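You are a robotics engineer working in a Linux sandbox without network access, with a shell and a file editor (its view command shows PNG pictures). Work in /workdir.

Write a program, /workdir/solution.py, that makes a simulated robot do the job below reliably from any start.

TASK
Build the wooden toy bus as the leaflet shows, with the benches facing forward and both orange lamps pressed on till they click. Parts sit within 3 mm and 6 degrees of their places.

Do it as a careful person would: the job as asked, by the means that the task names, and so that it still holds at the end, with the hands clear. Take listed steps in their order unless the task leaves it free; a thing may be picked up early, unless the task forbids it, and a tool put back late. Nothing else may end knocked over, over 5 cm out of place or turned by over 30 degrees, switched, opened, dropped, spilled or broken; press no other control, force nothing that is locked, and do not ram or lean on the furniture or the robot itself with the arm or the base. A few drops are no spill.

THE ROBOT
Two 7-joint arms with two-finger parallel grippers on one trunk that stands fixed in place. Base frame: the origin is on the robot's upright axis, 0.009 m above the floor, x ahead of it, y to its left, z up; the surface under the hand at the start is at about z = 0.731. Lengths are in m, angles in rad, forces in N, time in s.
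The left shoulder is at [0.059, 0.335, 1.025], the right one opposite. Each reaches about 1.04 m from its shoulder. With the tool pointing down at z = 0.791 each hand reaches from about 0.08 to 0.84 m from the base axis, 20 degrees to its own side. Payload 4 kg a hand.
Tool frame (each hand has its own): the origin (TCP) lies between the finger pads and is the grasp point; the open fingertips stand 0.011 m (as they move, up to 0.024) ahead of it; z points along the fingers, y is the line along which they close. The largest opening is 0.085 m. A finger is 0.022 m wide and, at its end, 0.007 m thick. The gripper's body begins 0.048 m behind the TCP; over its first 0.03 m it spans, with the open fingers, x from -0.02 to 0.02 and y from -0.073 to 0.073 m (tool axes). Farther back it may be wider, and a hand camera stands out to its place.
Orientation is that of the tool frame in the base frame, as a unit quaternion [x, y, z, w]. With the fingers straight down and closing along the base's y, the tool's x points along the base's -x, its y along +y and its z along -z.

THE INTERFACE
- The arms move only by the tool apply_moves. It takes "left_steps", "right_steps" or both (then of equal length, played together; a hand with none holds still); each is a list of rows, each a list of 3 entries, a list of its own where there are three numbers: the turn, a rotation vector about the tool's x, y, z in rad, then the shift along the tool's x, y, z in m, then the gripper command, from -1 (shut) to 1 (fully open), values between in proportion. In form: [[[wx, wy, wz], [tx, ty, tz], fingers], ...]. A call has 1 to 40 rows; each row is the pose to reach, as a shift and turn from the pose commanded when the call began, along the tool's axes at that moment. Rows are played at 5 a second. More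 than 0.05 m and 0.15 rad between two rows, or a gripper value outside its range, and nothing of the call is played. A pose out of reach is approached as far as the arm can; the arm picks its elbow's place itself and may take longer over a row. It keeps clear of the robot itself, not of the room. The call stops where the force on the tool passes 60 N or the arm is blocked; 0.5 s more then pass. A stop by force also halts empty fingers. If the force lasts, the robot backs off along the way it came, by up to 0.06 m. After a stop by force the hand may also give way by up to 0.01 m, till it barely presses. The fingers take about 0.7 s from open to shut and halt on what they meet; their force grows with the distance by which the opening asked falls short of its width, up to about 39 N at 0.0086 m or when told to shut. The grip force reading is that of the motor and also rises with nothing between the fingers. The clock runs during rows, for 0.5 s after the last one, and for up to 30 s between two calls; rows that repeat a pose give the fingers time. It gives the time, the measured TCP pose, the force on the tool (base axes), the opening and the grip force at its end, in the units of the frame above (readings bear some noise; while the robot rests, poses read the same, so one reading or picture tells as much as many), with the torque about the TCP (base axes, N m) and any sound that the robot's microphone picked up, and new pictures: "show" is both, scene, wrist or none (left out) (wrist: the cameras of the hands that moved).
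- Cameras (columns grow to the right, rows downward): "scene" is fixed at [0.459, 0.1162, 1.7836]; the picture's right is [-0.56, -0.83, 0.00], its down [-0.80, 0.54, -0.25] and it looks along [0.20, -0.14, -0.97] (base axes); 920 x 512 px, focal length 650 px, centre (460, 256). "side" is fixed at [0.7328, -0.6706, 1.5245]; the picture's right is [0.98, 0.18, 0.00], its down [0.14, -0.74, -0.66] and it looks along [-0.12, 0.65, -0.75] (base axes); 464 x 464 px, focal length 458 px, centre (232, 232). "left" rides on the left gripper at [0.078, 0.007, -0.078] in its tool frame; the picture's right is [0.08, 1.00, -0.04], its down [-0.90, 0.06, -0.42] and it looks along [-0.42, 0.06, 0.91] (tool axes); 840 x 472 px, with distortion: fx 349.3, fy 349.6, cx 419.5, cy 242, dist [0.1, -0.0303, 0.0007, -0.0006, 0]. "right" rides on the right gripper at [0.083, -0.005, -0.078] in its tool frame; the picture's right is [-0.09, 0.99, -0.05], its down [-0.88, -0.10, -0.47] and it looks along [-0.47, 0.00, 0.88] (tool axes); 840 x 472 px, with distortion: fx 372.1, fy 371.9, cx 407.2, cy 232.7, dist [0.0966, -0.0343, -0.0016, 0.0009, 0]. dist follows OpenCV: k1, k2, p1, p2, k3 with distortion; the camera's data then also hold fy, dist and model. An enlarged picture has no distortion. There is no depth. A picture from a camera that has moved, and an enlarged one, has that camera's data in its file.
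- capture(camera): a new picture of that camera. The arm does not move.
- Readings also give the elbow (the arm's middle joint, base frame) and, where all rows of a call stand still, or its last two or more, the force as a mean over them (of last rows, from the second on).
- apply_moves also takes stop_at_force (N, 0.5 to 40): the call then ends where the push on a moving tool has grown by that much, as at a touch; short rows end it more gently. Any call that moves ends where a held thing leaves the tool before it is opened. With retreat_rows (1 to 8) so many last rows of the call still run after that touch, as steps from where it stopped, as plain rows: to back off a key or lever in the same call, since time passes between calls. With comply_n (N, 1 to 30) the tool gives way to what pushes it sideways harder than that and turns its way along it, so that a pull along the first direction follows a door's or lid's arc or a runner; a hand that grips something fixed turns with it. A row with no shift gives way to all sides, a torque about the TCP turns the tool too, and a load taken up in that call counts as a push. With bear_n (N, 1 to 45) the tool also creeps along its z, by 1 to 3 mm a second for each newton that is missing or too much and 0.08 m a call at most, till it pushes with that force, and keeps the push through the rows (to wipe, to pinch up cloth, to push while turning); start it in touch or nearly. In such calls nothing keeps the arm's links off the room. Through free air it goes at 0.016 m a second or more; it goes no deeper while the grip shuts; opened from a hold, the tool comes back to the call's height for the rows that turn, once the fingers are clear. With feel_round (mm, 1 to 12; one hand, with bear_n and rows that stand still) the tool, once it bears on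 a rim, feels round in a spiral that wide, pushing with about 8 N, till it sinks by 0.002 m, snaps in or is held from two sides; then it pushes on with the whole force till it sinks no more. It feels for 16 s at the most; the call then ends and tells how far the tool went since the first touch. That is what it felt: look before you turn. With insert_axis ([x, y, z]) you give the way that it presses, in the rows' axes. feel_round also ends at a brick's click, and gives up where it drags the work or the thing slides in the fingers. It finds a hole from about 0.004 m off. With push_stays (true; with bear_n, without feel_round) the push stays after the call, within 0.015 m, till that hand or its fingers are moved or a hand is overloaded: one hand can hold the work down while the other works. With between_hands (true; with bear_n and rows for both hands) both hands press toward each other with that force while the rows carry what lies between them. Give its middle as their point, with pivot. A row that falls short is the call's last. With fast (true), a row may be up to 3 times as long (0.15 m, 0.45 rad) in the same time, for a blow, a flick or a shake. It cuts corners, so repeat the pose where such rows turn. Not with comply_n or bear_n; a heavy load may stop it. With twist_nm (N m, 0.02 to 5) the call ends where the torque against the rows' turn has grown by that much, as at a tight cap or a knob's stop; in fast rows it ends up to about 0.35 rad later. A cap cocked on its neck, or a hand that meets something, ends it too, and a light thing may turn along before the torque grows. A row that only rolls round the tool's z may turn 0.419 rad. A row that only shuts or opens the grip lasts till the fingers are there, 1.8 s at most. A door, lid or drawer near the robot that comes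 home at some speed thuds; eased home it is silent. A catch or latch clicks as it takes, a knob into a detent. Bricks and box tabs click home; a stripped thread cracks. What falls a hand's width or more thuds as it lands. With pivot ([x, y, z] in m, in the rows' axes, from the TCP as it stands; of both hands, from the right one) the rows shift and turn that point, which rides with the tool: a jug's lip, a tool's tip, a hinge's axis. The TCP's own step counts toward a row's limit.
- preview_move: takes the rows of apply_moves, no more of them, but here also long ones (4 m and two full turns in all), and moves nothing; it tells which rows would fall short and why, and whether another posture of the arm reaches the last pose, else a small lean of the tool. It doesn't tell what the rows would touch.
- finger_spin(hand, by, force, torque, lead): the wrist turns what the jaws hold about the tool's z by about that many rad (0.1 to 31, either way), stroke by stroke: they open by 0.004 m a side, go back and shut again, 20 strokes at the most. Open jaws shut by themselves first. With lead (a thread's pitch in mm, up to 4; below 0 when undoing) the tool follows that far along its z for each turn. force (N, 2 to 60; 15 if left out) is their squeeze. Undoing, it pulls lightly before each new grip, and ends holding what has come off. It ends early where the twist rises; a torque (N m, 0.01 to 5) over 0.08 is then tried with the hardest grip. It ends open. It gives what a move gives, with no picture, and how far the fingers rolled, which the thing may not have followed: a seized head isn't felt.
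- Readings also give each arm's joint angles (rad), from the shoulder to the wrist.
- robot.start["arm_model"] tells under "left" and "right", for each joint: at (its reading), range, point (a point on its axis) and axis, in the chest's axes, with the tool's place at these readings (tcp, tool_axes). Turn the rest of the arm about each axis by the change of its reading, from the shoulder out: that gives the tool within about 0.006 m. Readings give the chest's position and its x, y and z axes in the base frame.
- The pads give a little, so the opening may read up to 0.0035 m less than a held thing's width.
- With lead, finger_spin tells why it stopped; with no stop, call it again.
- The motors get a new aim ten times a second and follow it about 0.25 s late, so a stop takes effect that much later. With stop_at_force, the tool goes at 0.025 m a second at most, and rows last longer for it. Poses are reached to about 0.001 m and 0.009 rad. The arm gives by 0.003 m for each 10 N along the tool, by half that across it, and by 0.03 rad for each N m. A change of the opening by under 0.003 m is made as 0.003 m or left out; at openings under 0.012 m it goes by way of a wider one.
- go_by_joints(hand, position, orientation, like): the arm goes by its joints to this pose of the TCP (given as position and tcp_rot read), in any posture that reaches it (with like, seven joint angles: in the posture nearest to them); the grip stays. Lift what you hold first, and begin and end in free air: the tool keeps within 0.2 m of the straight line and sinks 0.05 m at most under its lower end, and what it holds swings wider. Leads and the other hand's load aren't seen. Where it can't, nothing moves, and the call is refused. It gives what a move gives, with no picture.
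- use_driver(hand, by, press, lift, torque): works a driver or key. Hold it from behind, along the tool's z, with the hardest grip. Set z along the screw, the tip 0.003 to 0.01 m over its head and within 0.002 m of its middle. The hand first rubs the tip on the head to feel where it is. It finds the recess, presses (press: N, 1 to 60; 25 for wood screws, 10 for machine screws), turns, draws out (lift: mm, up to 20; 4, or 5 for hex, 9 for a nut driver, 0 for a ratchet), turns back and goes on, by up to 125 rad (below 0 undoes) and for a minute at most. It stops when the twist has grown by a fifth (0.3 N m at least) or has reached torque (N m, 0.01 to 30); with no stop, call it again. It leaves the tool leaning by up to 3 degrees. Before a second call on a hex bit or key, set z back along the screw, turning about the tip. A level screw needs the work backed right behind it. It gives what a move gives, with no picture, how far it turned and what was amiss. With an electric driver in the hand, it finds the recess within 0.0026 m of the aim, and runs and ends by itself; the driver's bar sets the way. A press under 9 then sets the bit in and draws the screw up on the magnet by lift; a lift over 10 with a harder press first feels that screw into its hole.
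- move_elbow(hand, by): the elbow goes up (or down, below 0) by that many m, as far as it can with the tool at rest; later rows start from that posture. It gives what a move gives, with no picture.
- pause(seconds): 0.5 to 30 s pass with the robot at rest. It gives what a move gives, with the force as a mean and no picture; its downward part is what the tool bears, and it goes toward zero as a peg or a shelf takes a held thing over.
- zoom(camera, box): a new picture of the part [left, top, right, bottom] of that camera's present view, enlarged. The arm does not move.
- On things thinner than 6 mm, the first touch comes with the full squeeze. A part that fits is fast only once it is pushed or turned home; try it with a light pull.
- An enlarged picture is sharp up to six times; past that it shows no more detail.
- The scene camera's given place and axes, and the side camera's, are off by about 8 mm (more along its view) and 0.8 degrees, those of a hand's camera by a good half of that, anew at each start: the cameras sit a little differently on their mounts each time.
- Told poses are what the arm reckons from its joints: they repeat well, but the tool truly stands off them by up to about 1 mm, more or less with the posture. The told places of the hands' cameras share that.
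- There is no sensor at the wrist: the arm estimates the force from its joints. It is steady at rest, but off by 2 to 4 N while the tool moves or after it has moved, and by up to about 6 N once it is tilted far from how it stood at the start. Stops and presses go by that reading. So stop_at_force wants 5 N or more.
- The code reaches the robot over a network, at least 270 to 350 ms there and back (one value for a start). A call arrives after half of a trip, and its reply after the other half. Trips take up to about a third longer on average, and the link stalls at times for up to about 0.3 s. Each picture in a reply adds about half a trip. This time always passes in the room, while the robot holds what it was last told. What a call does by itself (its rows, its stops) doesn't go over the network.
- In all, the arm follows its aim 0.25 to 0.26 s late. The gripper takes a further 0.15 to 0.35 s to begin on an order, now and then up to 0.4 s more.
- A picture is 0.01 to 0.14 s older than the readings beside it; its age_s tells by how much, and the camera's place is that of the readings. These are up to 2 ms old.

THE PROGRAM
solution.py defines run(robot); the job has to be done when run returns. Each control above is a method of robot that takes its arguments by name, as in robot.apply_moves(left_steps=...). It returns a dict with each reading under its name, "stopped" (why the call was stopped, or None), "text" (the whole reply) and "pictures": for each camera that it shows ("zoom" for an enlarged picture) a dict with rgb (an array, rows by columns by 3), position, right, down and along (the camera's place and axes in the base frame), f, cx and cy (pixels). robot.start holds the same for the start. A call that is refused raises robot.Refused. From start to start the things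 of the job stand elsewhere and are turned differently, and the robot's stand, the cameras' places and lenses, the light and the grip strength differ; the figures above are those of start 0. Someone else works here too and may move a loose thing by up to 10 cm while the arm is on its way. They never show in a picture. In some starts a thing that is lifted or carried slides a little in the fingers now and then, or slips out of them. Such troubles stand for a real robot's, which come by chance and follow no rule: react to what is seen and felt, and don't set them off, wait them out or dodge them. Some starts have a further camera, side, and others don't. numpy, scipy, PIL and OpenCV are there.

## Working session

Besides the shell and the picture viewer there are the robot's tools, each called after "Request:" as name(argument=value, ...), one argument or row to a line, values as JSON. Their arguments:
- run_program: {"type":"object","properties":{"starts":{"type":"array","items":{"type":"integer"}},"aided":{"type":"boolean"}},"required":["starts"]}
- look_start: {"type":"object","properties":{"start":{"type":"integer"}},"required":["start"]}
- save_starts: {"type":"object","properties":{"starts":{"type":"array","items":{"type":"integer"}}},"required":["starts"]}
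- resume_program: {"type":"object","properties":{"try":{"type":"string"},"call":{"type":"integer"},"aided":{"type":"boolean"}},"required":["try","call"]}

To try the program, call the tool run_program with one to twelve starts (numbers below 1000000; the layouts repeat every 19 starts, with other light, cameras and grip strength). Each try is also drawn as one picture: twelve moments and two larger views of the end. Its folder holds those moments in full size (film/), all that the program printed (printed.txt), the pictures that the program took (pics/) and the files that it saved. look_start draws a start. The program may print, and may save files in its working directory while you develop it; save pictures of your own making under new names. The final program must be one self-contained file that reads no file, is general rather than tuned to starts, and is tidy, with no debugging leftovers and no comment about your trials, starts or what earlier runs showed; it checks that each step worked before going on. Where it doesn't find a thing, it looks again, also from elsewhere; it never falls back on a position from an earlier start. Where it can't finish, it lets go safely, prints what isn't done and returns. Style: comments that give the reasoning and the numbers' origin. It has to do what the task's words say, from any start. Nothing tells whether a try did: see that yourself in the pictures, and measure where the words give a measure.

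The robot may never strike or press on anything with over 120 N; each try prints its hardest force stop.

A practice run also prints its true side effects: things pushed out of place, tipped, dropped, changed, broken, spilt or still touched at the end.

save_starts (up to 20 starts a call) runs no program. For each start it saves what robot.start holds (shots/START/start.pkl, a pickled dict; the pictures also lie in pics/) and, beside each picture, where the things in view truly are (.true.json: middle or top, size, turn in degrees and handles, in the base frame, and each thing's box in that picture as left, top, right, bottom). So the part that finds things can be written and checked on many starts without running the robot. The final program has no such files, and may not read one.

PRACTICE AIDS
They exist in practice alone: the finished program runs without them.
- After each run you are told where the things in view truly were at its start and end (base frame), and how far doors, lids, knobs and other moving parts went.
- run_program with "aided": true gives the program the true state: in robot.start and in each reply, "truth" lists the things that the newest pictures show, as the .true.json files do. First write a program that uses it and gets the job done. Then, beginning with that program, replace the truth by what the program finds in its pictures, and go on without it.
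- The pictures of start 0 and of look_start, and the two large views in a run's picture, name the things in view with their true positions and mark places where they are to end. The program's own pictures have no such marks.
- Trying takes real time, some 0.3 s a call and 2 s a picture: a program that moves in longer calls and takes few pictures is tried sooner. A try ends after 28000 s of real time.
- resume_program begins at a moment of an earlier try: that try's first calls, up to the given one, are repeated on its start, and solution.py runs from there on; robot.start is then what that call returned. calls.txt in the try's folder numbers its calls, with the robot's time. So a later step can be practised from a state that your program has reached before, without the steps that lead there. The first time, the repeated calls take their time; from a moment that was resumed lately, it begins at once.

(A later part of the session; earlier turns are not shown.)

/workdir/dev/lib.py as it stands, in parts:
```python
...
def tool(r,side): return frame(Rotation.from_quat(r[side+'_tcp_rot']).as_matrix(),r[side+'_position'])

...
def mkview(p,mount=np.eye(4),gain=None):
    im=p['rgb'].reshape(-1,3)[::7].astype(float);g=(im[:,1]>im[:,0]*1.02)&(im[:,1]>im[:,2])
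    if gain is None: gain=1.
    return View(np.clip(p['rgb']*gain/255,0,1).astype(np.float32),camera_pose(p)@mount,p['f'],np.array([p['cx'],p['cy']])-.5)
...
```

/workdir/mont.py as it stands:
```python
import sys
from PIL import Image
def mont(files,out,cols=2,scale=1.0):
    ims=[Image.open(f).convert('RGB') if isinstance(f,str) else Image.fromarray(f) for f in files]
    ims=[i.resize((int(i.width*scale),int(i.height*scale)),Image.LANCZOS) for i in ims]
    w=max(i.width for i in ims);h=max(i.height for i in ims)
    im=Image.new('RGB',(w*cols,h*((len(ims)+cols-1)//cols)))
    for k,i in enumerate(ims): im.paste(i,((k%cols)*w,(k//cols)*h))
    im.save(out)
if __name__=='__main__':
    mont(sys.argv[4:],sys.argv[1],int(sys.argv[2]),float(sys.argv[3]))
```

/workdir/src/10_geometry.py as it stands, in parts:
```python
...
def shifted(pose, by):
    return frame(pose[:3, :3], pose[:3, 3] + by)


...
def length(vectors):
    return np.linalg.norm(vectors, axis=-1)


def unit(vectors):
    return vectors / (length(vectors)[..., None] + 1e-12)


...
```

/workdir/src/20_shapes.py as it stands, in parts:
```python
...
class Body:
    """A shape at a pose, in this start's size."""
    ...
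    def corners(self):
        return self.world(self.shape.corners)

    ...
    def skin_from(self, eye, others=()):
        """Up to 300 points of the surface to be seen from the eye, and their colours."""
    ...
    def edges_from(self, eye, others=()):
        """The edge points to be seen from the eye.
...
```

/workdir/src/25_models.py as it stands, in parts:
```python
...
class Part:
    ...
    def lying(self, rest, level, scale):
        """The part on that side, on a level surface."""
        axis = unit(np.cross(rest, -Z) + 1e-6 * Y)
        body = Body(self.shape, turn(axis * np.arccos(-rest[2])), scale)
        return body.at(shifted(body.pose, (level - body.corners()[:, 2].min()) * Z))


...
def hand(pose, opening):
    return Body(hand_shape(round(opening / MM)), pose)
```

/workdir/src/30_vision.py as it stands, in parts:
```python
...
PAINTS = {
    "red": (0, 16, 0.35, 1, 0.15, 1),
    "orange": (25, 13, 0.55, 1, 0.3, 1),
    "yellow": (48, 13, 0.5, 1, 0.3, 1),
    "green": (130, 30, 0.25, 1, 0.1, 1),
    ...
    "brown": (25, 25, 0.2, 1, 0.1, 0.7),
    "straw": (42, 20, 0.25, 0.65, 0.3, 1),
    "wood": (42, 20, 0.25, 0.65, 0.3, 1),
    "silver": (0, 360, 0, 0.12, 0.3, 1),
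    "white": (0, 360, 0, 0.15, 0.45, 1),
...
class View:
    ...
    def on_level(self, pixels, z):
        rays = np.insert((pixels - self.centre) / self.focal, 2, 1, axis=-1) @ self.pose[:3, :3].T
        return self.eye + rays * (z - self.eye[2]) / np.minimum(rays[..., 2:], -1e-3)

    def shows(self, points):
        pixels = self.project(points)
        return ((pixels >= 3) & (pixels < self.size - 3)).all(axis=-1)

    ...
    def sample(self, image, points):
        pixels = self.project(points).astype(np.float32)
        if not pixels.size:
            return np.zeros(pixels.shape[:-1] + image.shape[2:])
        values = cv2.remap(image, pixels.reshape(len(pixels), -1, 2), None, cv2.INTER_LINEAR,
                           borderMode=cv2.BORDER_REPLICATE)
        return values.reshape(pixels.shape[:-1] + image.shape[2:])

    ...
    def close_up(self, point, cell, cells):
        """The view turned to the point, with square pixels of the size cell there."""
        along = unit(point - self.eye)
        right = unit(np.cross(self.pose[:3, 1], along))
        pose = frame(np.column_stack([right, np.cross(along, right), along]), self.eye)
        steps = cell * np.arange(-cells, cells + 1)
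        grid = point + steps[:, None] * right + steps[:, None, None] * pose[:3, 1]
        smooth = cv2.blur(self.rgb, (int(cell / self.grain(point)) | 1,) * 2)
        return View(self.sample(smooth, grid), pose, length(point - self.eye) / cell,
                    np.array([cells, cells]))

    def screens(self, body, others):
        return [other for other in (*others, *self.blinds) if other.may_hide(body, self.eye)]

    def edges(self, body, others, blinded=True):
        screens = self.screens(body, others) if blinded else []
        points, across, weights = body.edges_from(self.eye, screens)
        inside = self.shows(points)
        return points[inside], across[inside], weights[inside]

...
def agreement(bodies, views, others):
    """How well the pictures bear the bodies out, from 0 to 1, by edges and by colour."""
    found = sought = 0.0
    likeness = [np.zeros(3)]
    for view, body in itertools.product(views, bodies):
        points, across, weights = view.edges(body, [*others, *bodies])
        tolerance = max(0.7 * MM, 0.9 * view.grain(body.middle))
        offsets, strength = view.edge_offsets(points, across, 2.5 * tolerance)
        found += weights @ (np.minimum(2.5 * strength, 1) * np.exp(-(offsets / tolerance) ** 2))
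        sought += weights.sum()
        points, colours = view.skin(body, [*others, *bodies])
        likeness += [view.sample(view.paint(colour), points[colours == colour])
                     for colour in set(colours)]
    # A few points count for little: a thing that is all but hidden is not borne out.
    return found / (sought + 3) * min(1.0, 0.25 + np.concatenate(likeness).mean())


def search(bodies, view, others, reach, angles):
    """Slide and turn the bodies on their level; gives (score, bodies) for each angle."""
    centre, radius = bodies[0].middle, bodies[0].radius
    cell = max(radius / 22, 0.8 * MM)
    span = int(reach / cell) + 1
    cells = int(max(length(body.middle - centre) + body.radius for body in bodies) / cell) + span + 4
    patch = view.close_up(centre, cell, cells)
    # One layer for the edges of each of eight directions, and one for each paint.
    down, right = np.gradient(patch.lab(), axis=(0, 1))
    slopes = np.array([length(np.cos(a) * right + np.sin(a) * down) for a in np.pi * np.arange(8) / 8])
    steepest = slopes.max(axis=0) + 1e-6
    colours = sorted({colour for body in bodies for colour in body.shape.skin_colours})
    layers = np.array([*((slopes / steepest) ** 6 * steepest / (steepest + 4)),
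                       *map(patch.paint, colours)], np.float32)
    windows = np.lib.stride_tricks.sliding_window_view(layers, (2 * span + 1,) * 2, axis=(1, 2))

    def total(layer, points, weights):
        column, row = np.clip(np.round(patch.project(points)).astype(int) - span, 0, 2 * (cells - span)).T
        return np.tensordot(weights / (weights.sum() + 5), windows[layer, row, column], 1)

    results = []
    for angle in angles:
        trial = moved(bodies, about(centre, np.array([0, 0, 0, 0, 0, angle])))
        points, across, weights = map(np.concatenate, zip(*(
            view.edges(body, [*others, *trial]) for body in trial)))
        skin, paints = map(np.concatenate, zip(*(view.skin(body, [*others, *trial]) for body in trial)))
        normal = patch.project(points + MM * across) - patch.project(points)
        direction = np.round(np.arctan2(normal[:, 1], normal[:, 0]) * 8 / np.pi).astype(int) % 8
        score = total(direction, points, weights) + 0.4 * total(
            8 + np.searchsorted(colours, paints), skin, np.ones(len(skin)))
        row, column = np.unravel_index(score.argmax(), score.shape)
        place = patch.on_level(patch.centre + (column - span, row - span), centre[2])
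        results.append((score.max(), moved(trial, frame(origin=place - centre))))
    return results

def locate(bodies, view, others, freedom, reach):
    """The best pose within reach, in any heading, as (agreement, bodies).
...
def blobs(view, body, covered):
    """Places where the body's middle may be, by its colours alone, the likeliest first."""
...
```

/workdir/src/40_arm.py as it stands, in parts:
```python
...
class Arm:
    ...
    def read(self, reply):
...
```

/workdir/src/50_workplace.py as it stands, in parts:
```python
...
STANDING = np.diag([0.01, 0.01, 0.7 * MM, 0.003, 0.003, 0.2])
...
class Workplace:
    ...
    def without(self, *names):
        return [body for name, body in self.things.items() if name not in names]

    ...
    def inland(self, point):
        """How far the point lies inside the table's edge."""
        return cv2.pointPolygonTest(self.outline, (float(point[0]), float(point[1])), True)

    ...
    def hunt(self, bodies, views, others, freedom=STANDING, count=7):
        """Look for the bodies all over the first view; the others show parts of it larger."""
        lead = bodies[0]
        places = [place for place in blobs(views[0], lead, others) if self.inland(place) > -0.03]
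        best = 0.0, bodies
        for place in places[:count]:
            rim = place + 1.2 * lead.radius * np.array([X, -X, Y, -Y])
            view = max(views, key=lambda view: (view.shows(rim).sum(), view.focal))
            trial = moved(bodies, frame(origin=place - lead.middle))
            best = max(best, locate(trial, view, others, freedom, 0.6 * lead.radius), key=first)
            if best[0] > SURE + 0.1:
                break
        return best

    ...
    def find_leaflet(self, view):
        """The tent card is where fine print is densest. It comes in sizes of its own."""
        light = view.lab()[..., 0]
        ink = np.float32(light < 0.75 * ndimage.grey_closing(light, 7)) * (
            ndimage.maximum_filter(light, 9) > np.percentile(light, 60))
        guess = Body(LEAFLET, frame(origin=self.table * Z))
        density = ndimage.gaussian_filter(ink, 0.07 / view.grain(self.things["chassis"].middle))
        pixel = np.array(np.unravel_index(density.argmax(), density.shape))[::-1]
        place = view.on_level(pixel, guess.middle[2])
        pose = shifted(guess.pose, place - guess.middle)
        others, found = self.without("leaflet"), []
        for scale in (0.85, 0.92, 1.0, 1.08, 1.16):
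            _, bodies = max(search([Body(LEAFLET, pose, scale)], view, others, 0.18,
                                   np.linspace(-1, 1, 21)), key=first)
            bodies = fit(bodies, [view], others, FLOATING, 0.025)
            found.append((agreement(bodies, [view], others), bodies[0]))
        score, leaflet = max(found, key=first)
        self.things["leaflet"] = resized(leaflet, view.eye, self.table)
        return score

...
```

View /workdir/pics/a.png

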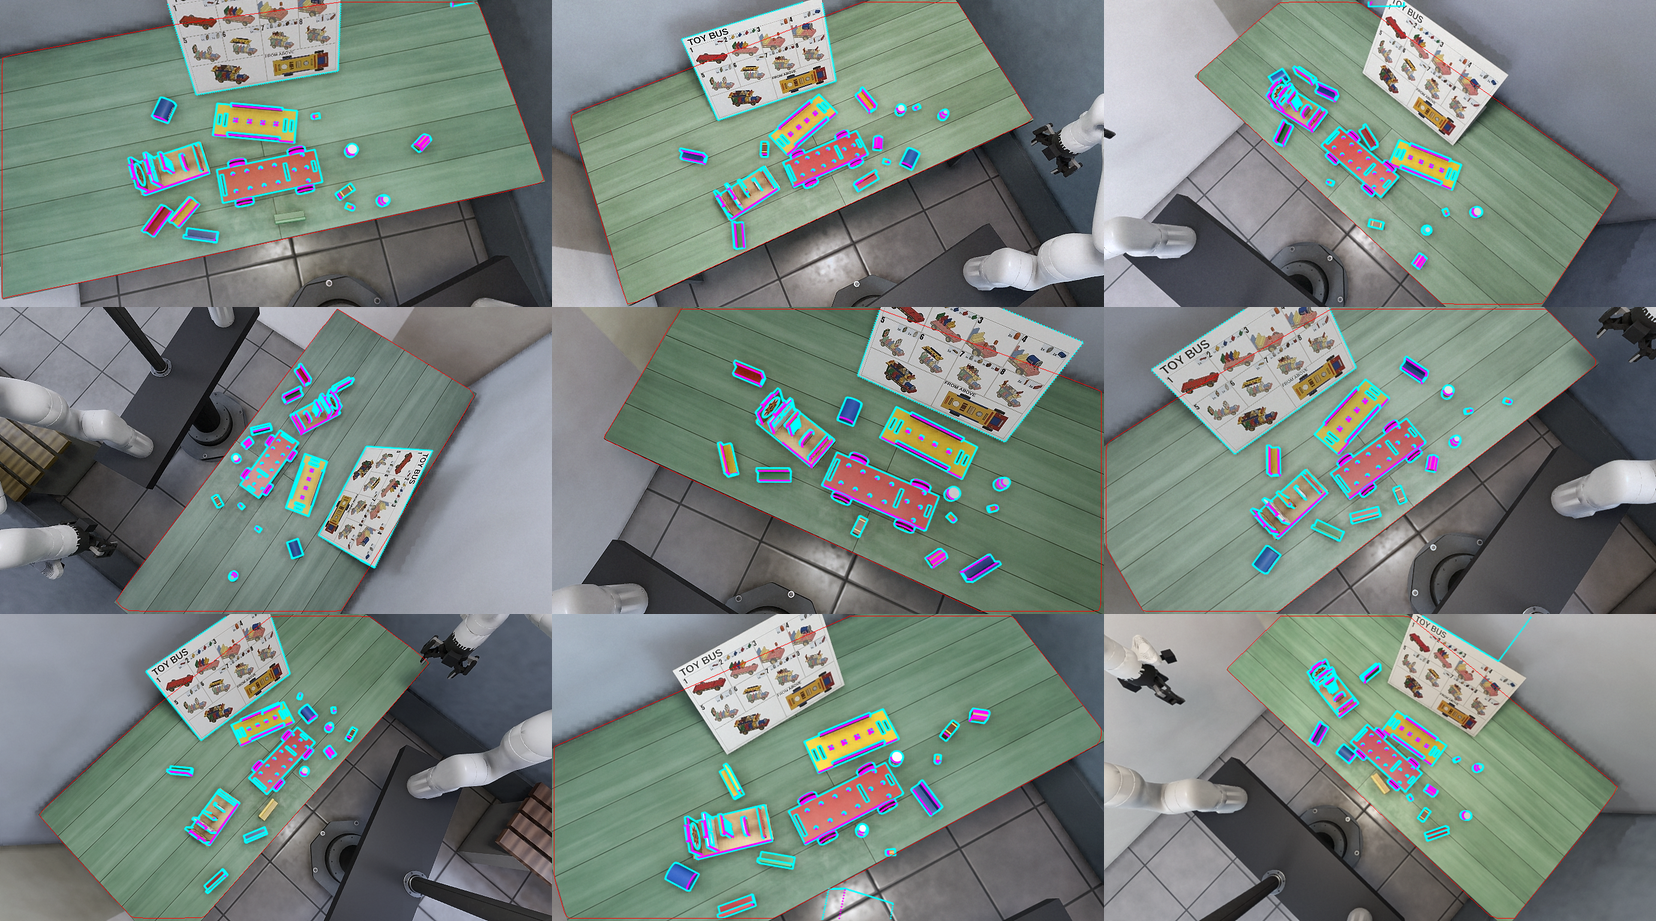

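```bash
cd /workdir && python3 - <<'E'
p='/workdir/src/50_workplace.py';s=open(p).read()
s=s.replace('''        pixel = np.array(np.unravel_index(density.argmax(), density.shape))[::-1]
        place = view.on_level(pixel, guess.middle[2])
''','''        places = view.on_level(np.indices(view.size).T, guess.middle[2]).reshape(-1, 3)
        behind = places[:, 0] > self.things["chassis"].middle[0] + 0.15
        place = places[np.argmax(density.ravel() * behind)]
''')
s=s.replace('''            best = max(best, locate(trial, view, others, freedom, 0.6 * lead.radius), key=first)
''','''            score, found = locate(trial, view, others, freedom, 0.6 * lead.radius)
            if score > best[0] and view.shows(found[0].corners()).mean() > 0.6:
                best = score, found
''').replace("self.inland(place) > -0.03","self.inland(place) > 0")
open(p,'w').write(s)
p='/workdir/src/30_vision.py';s=open(p).read()
s=s.replace('''        """The view turned to the point, with square pixels of the size cell there."""''','''        """The view turned to the point, with pixels of the size cell there, and which are real."""''')
s=s.replace('''                    np.array([cells, cells]))
''','''                    np.array([cells, cells])), self.shows(grid)
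''').replace("    patch = view.close_up(centre, cell, cells)","    patch, real = view.close_up(centre, cell, cells)")
s=s.replace('''    windows = np.lib''','''    layers[:, ~real] = 0.2  # Beyond the picture, nothing speaks for or against.
    windows = np.lib''')
s=s.replace('''        points, across, weights = map(np.concatenate, zip(*(
            view.edges(body, [*others, *trial]) for body in trial)))
        skin, paints = map(np.concatenate, zip(*(view.skin(body, [*others, *trial]) for body in trial)))
''','''        screens = [view.screens(body, [*others, *trial]) for body in trial]
        points, across, weights, skin, paints = map(np.concatenate, zip(*(
            body.edges_from(view.eye, screen) + body.skin_from(view.eye, screen)
            for body, screen in zip(trial, screens))))
''').replace('"yellow": (48, 13, 0.5,','"yellow": (48, 13, 0.4,').replace("(sought + 3)","(sought + 5)")
open(p,'w').write(s)
E
cat >> dev/v2.py <<'E'
    st={}
    g=lambda v:unit(np.median(v.rgb[(v.rgb[...,1]>1.02*v.rgb[...,0])&(v.rgb[...,1]>v.rgb[...,2])],0))
    HV=[]
    for t in sh:
        if t[0]=='chassis': v=mkview(t[2],M[t[1]],g(V[0])/g(mkview(t[2])));v.blinds=[hand(tool(t[3],t[1]),.085)];HV.append(v)
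    for kind,vs in(('s',V[1:]),('h',HV)):
      for v in vs:
        hsv=cv2.cvtColor(cv2.blur(v.rgb,(3,3)),cv2.COLOR_RGB2HSV);hsv[...,0]=(hsv[...,0]+60)%360-60
        for n,b in w.things.items():
            p,c=v.skin(b,w.without(n))
            for col in set(c):
                if (c==col).sum()>25: st.setdefault((col,kind),[]).append(np.median(v.sample(hsv,p[c==col]),0))
    pickle.dump(st,open(f'/tmp/st{s}.pkl','wb'))
E
python3 dev/v2.py 95 96 97 98 99 >/tmp/a & python3 dev/v2.py 100 101 102 103 104; wait; cat /tmp/a; python3 - <<'E'
import pickle,numpy as np
np.set_printoptions(precision=2,suppress=True)
A={}
for s in range(95,105):
    for k,v in pickle.load(open(f'/tmp/st{s}.pkl','rb')).items(): A.setdefault(k,[]).extend(v)
for k in sorted(A): print(*k,len(A[k]),*np.percentile(A[k],[0,10,50,90,100],axis=0).T)
E
```

```text
100 7 roof 0.83| leaf 0.73 [0.84 0.76 0.7 ] k1.13| rack 0.80| red bench 0.90 e1| yellow bench 0.80 e1| blue bench 0.80 e1| bonnet 0.87 e1| bale 0.74 e1| trunk 0.85 e2| churn 0.73 e1| drum 0.78 e1| left lamp 0.72| right lamp 0.70| green bench 0.68 e1
101 5 roof 0.86| leaf 0.94 [0.8  0.76 0.74] k1.15| rack 0.73| red bench 0.77 e4| yellow bench 0.87 e1| blue bench 0.87 e3| bonnet 0.91 e0| bale 0.80 e1| trunk 0.88 e1| churn 0.75 e1| drum 0.81 e1| left lamp 0.79| right lamp 0.73| green bench 0.80 e4
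102 9 roof 0.77| leaf 0.97 [0.84 0.88 0.87] k0.99| rack 0.75| red bench 0.75 e2| yellow bench 0.71 e1| blue bench 0.91 e1| bonnet 0.72 e1| bale 0.80 e1| trunk 0.69 e1| churn 0.76 e1| drum 0.78 e1| left lamp 0.75| right lamp 0.70| green bench 0.70 e2
103 6 roof 0.78| leaf 0.62 [0.85 0.79 0.76] k0.82| rack 0.75| red bench 0.77 e2| yellow bench 0.77 e2| blue bench 0.86 e2| bonnet 0.81 e2| bale 0.79 e2| trunk 0.91 e2| churn 0.78 e2| drum 0.79 e2| left lamp 0.81| right lamp 0.68| green bench 0.84 e3
104 11 roof 0.78| leaf 0.79 [0.79 0.82 0.81] k1.01| rack 0.71| red bench 0.78 e4| yellow bench 0.95 e3| blue bench 0.90 e3| bonnet 0.85 e2| bale 0.75 e3| trunk 0.84 e2| churn 0.80 e2| drum 0.79 e2| left lamp 0.78| right lamp 0.76| green bench 0.88 e3
95 20 roof 0.90| leaf 0.89 [0.78 0.79 0.69] k1.07| rack 0.71| red bench 0.79 e2| yellow bench 0.80 e2| blue bench 0.85 e2| bonnet 0.83 e2| bale 0.69 e1| trunk 0.91 e1| churn 0.77 e1| drum 0.79 e1| left lamp 0.74| right lamp 0.64| green bench 0.44
96 5 roof 0.82| leaf 0.96 [0.89 0.82 0.84] k1.13| rack 0.80| red bench 0.84 e1| yellow bench 0.84 e3| blue bench 0.86 e4| bonnet 0.89 e1| bale 0.76 e2| trunk 0.90 e2| churn 0.75 e3| drum 0.83 e2| left lamp 0.81| right lamp 0.79| green bench 0.87 e3
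97 14 roof 0.74| leaf 0.50 [0.91 0.92 0.89] k0.81| rack 0.71| red bench 0.65 e1| yellow bench 0.84 e1| blue bench 0.82 e0| bonnet 0.90 e1| bale 0.68 e3| trunk 0.70 e3| churn 0.77 e3| drum 0.79 e4| left lamp 0.77| right lamp 0.79| green bench 0.88 e2
98 5 roof 0.92| leaf 0.95 [0.81 0.82 0.78] k1.01| rack 0.75| red bench 0.88 e1| yellow bench 0.90 e1| blue bench 0.81 e1| bonnet 0.90 e2| bale 0.81 e1| trunk 0.90 e2| churn 0.74 e2| drum 0.83 e1| left lamp 0.82| right lamp 0.73| green bench 0.88 e1
99 15 roof 0.86| leaf 0.92 [0.77 0.77 0.69] k1.12| rack 0.69| red bench 0.85 e1| yellow bench 0.64 e2| blue bench 0.87 e1| bonnet 0.76 e1| bale 0.73 e1| trunk 0.74 e2| churn 0.76 e1| drum 0.79 e2| left lamp 0.73| right lamp 0.66| green bench 0.80 e1
black h 56 [  2.84  64.9  191.97 233.75 245.8 ] [0.08 0.08 0.11 0.15 0.2 ] [0.09 0.1  0.13 0.16 0.18]
black s 32 [  9.84  17.45 108.77 183.83 226.58] [0.06 0.07 0.08 0.13 0.15] [0.11 0.12 0.13 0.15 0.16]
blue h 80 [207.05 215.52 219.43 221.69 227.55] [0.37 0.5  0.65 0.75 0.85] [0.18 0.26 0.39 0.53 0.6 ]
blue s 54 [213.77 216.3  219.67 223.75 225.96] [0.36 0.45 0.62 0.71 0.76] [0.31 0.34 0.51 0.61 0.67]
brown h 29 [12.51 18.06 28.53 33.56 46.45] [0.36 0.38 0.58 0.67 0.71] [0.18 0.22 0.28 0.48 0.54]
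brown s 14 [17.46 17.95 23.78 26.55 29.09] [0.27 0.28 0.39 0.53 0.54] [0.38 0.44 0.54 0.64 0.66]
green h 16 [125.1  128.84 133.35 139.42 142.03] [0.51 0.52 0.57 0.69 0.71] [0.21 0.23 0.32 0.41 0.45]
green s 21 [ 59.7   99.64 127.38 136.26 136.99] [0.27 0.41 0.51 0.61 0.62] [0.26 0.27 0.37 0.54 0.64]
orange h 56 [18.82 21.01 26.36 29.51 32.21] [0.63 0.67 0.73 0.79 0.85] [0.39 0.49 0.62 0.77 0.85]
orange s 34 [19.33 21.19 26.86 30.13 32.18] [0.61 0.62 0.68 0.82 0.88] [0.4  0.52 0.67 0.78 0.9 ]
red h 132 [-9.09 -1.95  3.36 13.36 25.09] [0.37 0.58 0.66 0.74 0.82] [0.17 0.31 0.56 0.77 0.83]
red s 77 [-6.9  -3.43  2.99 10.39 13.06] [0.33 0.41 0.57 0.64 0.81] [0.37 0.5  0.72 0.8  0.84]
silver h 39 [ 15.83  18.    31.58 210.76 220.03] [0.02 0.04 0.1  0.2  0.26] [0.27 0.3  0.39 0.56 0.68]
silver s 18 [ 20.22  22.88 184.31 205.19 220.  ] [0.03 0.03 0.04 0.14 0.18] [0.32 0.39 0.6  0.73 0.81]
straw h 22 [34.11 34.82 40.07 42.01 42.8 ] [0.28 0.33 0.38 0.43 0.47] [0.29 0.36 0.48 0.72 0.79]
straw s 18 [36.81 38.34 41.38 42.99 43.73] [0.27 0.3  0.34 0.39 0.39] [0.66 0.67 0.71 0.74 0.75]
white h 55 [-34.95  15.77 137.94 247.64 276.93] [0.01 0.01 0.02 0.04 0.17] [0.54 0.66 0.79 0.93 0.99]
white s 43 [ -9.16   9.4   37.94 205.41 224.83] [0.   0.01 0.01 0.09 0.17] [0.46 0.63 0.76 0.9  1.  ]
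wood h 67 [ 9.87 18.51 28.02 39.93 47.91] [0.36 0.41 0.47 0.54 0.6 ] [0.4  0.54 0.62 0.71 0.84]
wood s 24 [31.93 32.81 36.98 39.18 41.45] [0.32 0.35 0.39 0.45 0.48] [0.53 0.59 0.62 0.69 0.75]
yellow h 72 [34.93 41.81 46.28 49.36 52.78] [0.39 0.64 0.74 0.82 0.9 ] [0.34 0.59 0.78 0.87 0.92]
yellow s 47 [39.76 40.65 46.11 48.34 50.73] [0.38 0.41 0.68 0.77 0.86] [0.6  0.7  0.78 0.89 0.95]
```

```bash
cd /workdir && python3 mont.py pics/a.png 2 0.8 pics/o97.png pics/o103.png pics/o100.png pics/o104.png
```

```text
(no output)
```

View /workdir/pics/a.png

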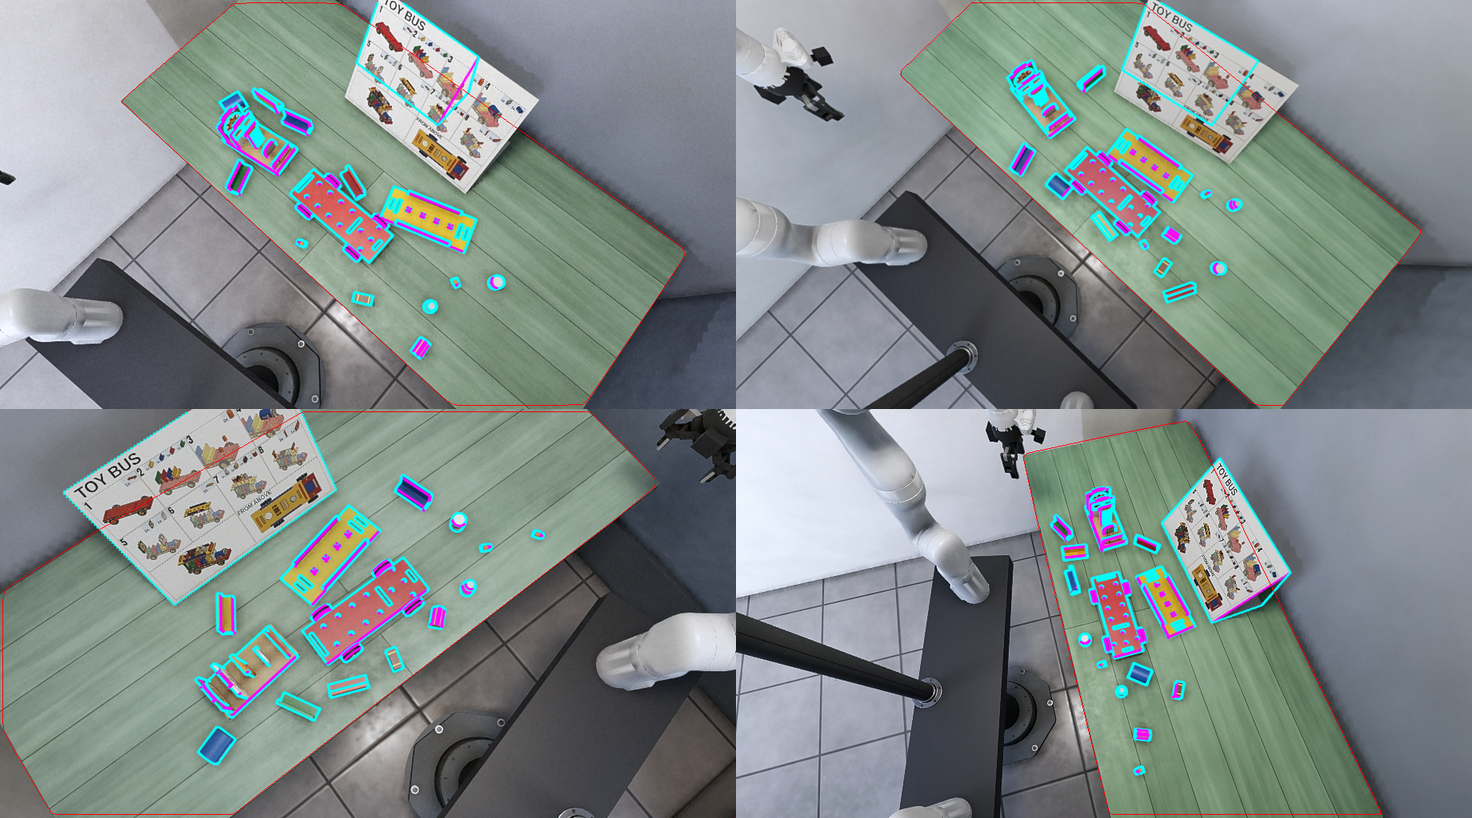

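```bash
cd /workdir && python3 - <<'E'
p='/workdir/src/50_workplace.py';s=open(p).read()
s=s.replace('''        for scale in (0.85, 0.92, 1.0, 1.08, 1.16):
            _, bodies = max(search([Body(LEAFLET, pose, scale)], view, others, 0.18,
                                   np.linspace(-1, 1, 21)), key=first)
''','''        for scale in np.geomspace(0.9, 1.35, 8):
            bodies = [Body(LEAFLET, pose, scale)]
            for reach, angles in ((0.18, np.linspace(-1, 1, 21)), (0.08, np.linspace(-0.2, 0.2, 9))):
                _, bodies = max(search(bodies, view, others, reach, angles), key=first)
''')
open(p,'w').write(s)
p='/workdir/src/30_vision.py';s=open(p).read()
s=s.replace('"wood": (42, 20,','"wood": (32, 22,').replace('"silver": (0, 360, 0, 0.12, 0.3','"silver": (0, 360, 0, 0.16, 0.28').replace('"red": (0, 16,','"red": (2, 17,').replace('"yellow": (48, 13','"yellow": (46, 14').replace('"straw": (42, 20','"straw": (40, 16')
open(p,'w').write(s)
E
sed -i '/^    st={}/,$d' dev/v2.py
cat >> dev/v2.py <<'E'
    if s==95:
        b=PARTS['green bench'].lying(-Z,w.table,k);B=[p for p in blobs(V[0],b,w.without('green bench')) if w.inland(p)>0];print([(round(length(p-T['green toy bench']['centre']),2),round(w.inland(p),3)) for p in B[:14]])
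        b=b.at(shifted(b.pose,T['green toy bench']['centre']-b.middle));print([locate([b],v,w.without('green bench'),STANDING,.03)[0] for v in V])
E
python3 dev/v2.py 95 96 97 98 99 >/tmp/a & python3 dev/v2.py 100 101 102 103 104 | cut -c1-70; wait; cut -c1-250 /tmp/a
```

```text
100 7 roof 0.83| leaf 0.73 [0.84 0.76 0.7 ] k1.13| rack 0.79| red benc
101 5 roof 0.86| leaf 0.94 [0.8  0.76 0.74] k1.15| rack 0.73| red benc
102 10 roof 0.77| leaf 0.97 [0.84 0.88 0.87] k0.99| rack 0.75| red ben
103 6 roof 0.78| leaf 0.95 [0.84 0.77 0.74] k1.04| rack 0.75| red benc
104 14 roof 0.78| leaf 0.79 [0.79 0.82 0.81] k1.01| rack 0.70| red ben
95 20 roof 0.90| leaf 0.89 [0.78 0.79 0.69] k1.07| rack 0.71| red bench 0.79 e2| yellow bench 0.80 e2| blue bench 0.85 e2| bonnet 0.83 e2| bale 0.69 e1| trunk 0.91 e1| churn 0.77 e1| drum 0.79 e1| left lamp 0.74| right lamp 0.64| green bench 0.43
[(np.float64(0.74), 0.019), (np.float64(0.64), 0.047), (np.float64(0.64), 0.058), (np.float64(0.02), 0.041), (np.float64(0.83), 0.01), (np.float64(0.67), 0.022), (np.float64(0.85), 0.034), (np.float64(0.77), 0.011), (np.float64(0.56), 0.212), (np.flo
[np.float64(0.3289506715089593), np.float64(0.0), np.float64(0.356991701558658), np.float64(0.0), np.float64(0.32638301702305506)]
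96 5 roof 0.82| leaf 0.96 [0.89 0.82 0.84] k1.13| rack 0.79| red bench 0.84 e1| yellow bench 0.85 e3| blue bench 0.86 e4| bonnet 0.89 e1| bale 0.76 e2| trunk 0.90 e2| churn 0.75 e3| drum 0.83 e2| left lamp 0.81| right lamp 0.79| green bench 0.86 e3
97 8 roof 0.74| leaf 0.80 [0.89 0.9  0.87] k1.15| rack 0.72| red bench 0.65 e1| yellow bench 0.84 e1| blue bench 0.82 e0| bonnet 0.90 e1| bale 0.68 e3| trunk 0.70 e3| churn 0.77 e3| drum 0.79 e4| left lamp 0.76| right lamp 0.79| green bench 0.88 e2
98 6 roof 0.92| leaf 0.95 [0.81 0.81 0.78] k1.01| rack 0.75| red bench 0.88 e1| yellow bench 0.90 e1| blue bench 0.82 e1| bonnet 0.90 e2| bale 0.81 e1| trunk 0.90 e2| churn 0.74 e2| drum 0.83 e1| left lamp 0.82| right lamp 0.72| green bench 0.88 e1
99 15 roof 0.86| leaf 0.92 [0.77 0.77 0.69] k1.12| rack 0.69| red bench 0.85 e1| yellow bench 0.64 e2| blue bench 0.86 e1| bonnet 0.76 e1| bale 0.73 e1| trunk 0.74 e2| churn 0.75 e1| drum 0.79 e2| left lamp 0.73| right lamp 0.66| green bench 0.80 e1
```

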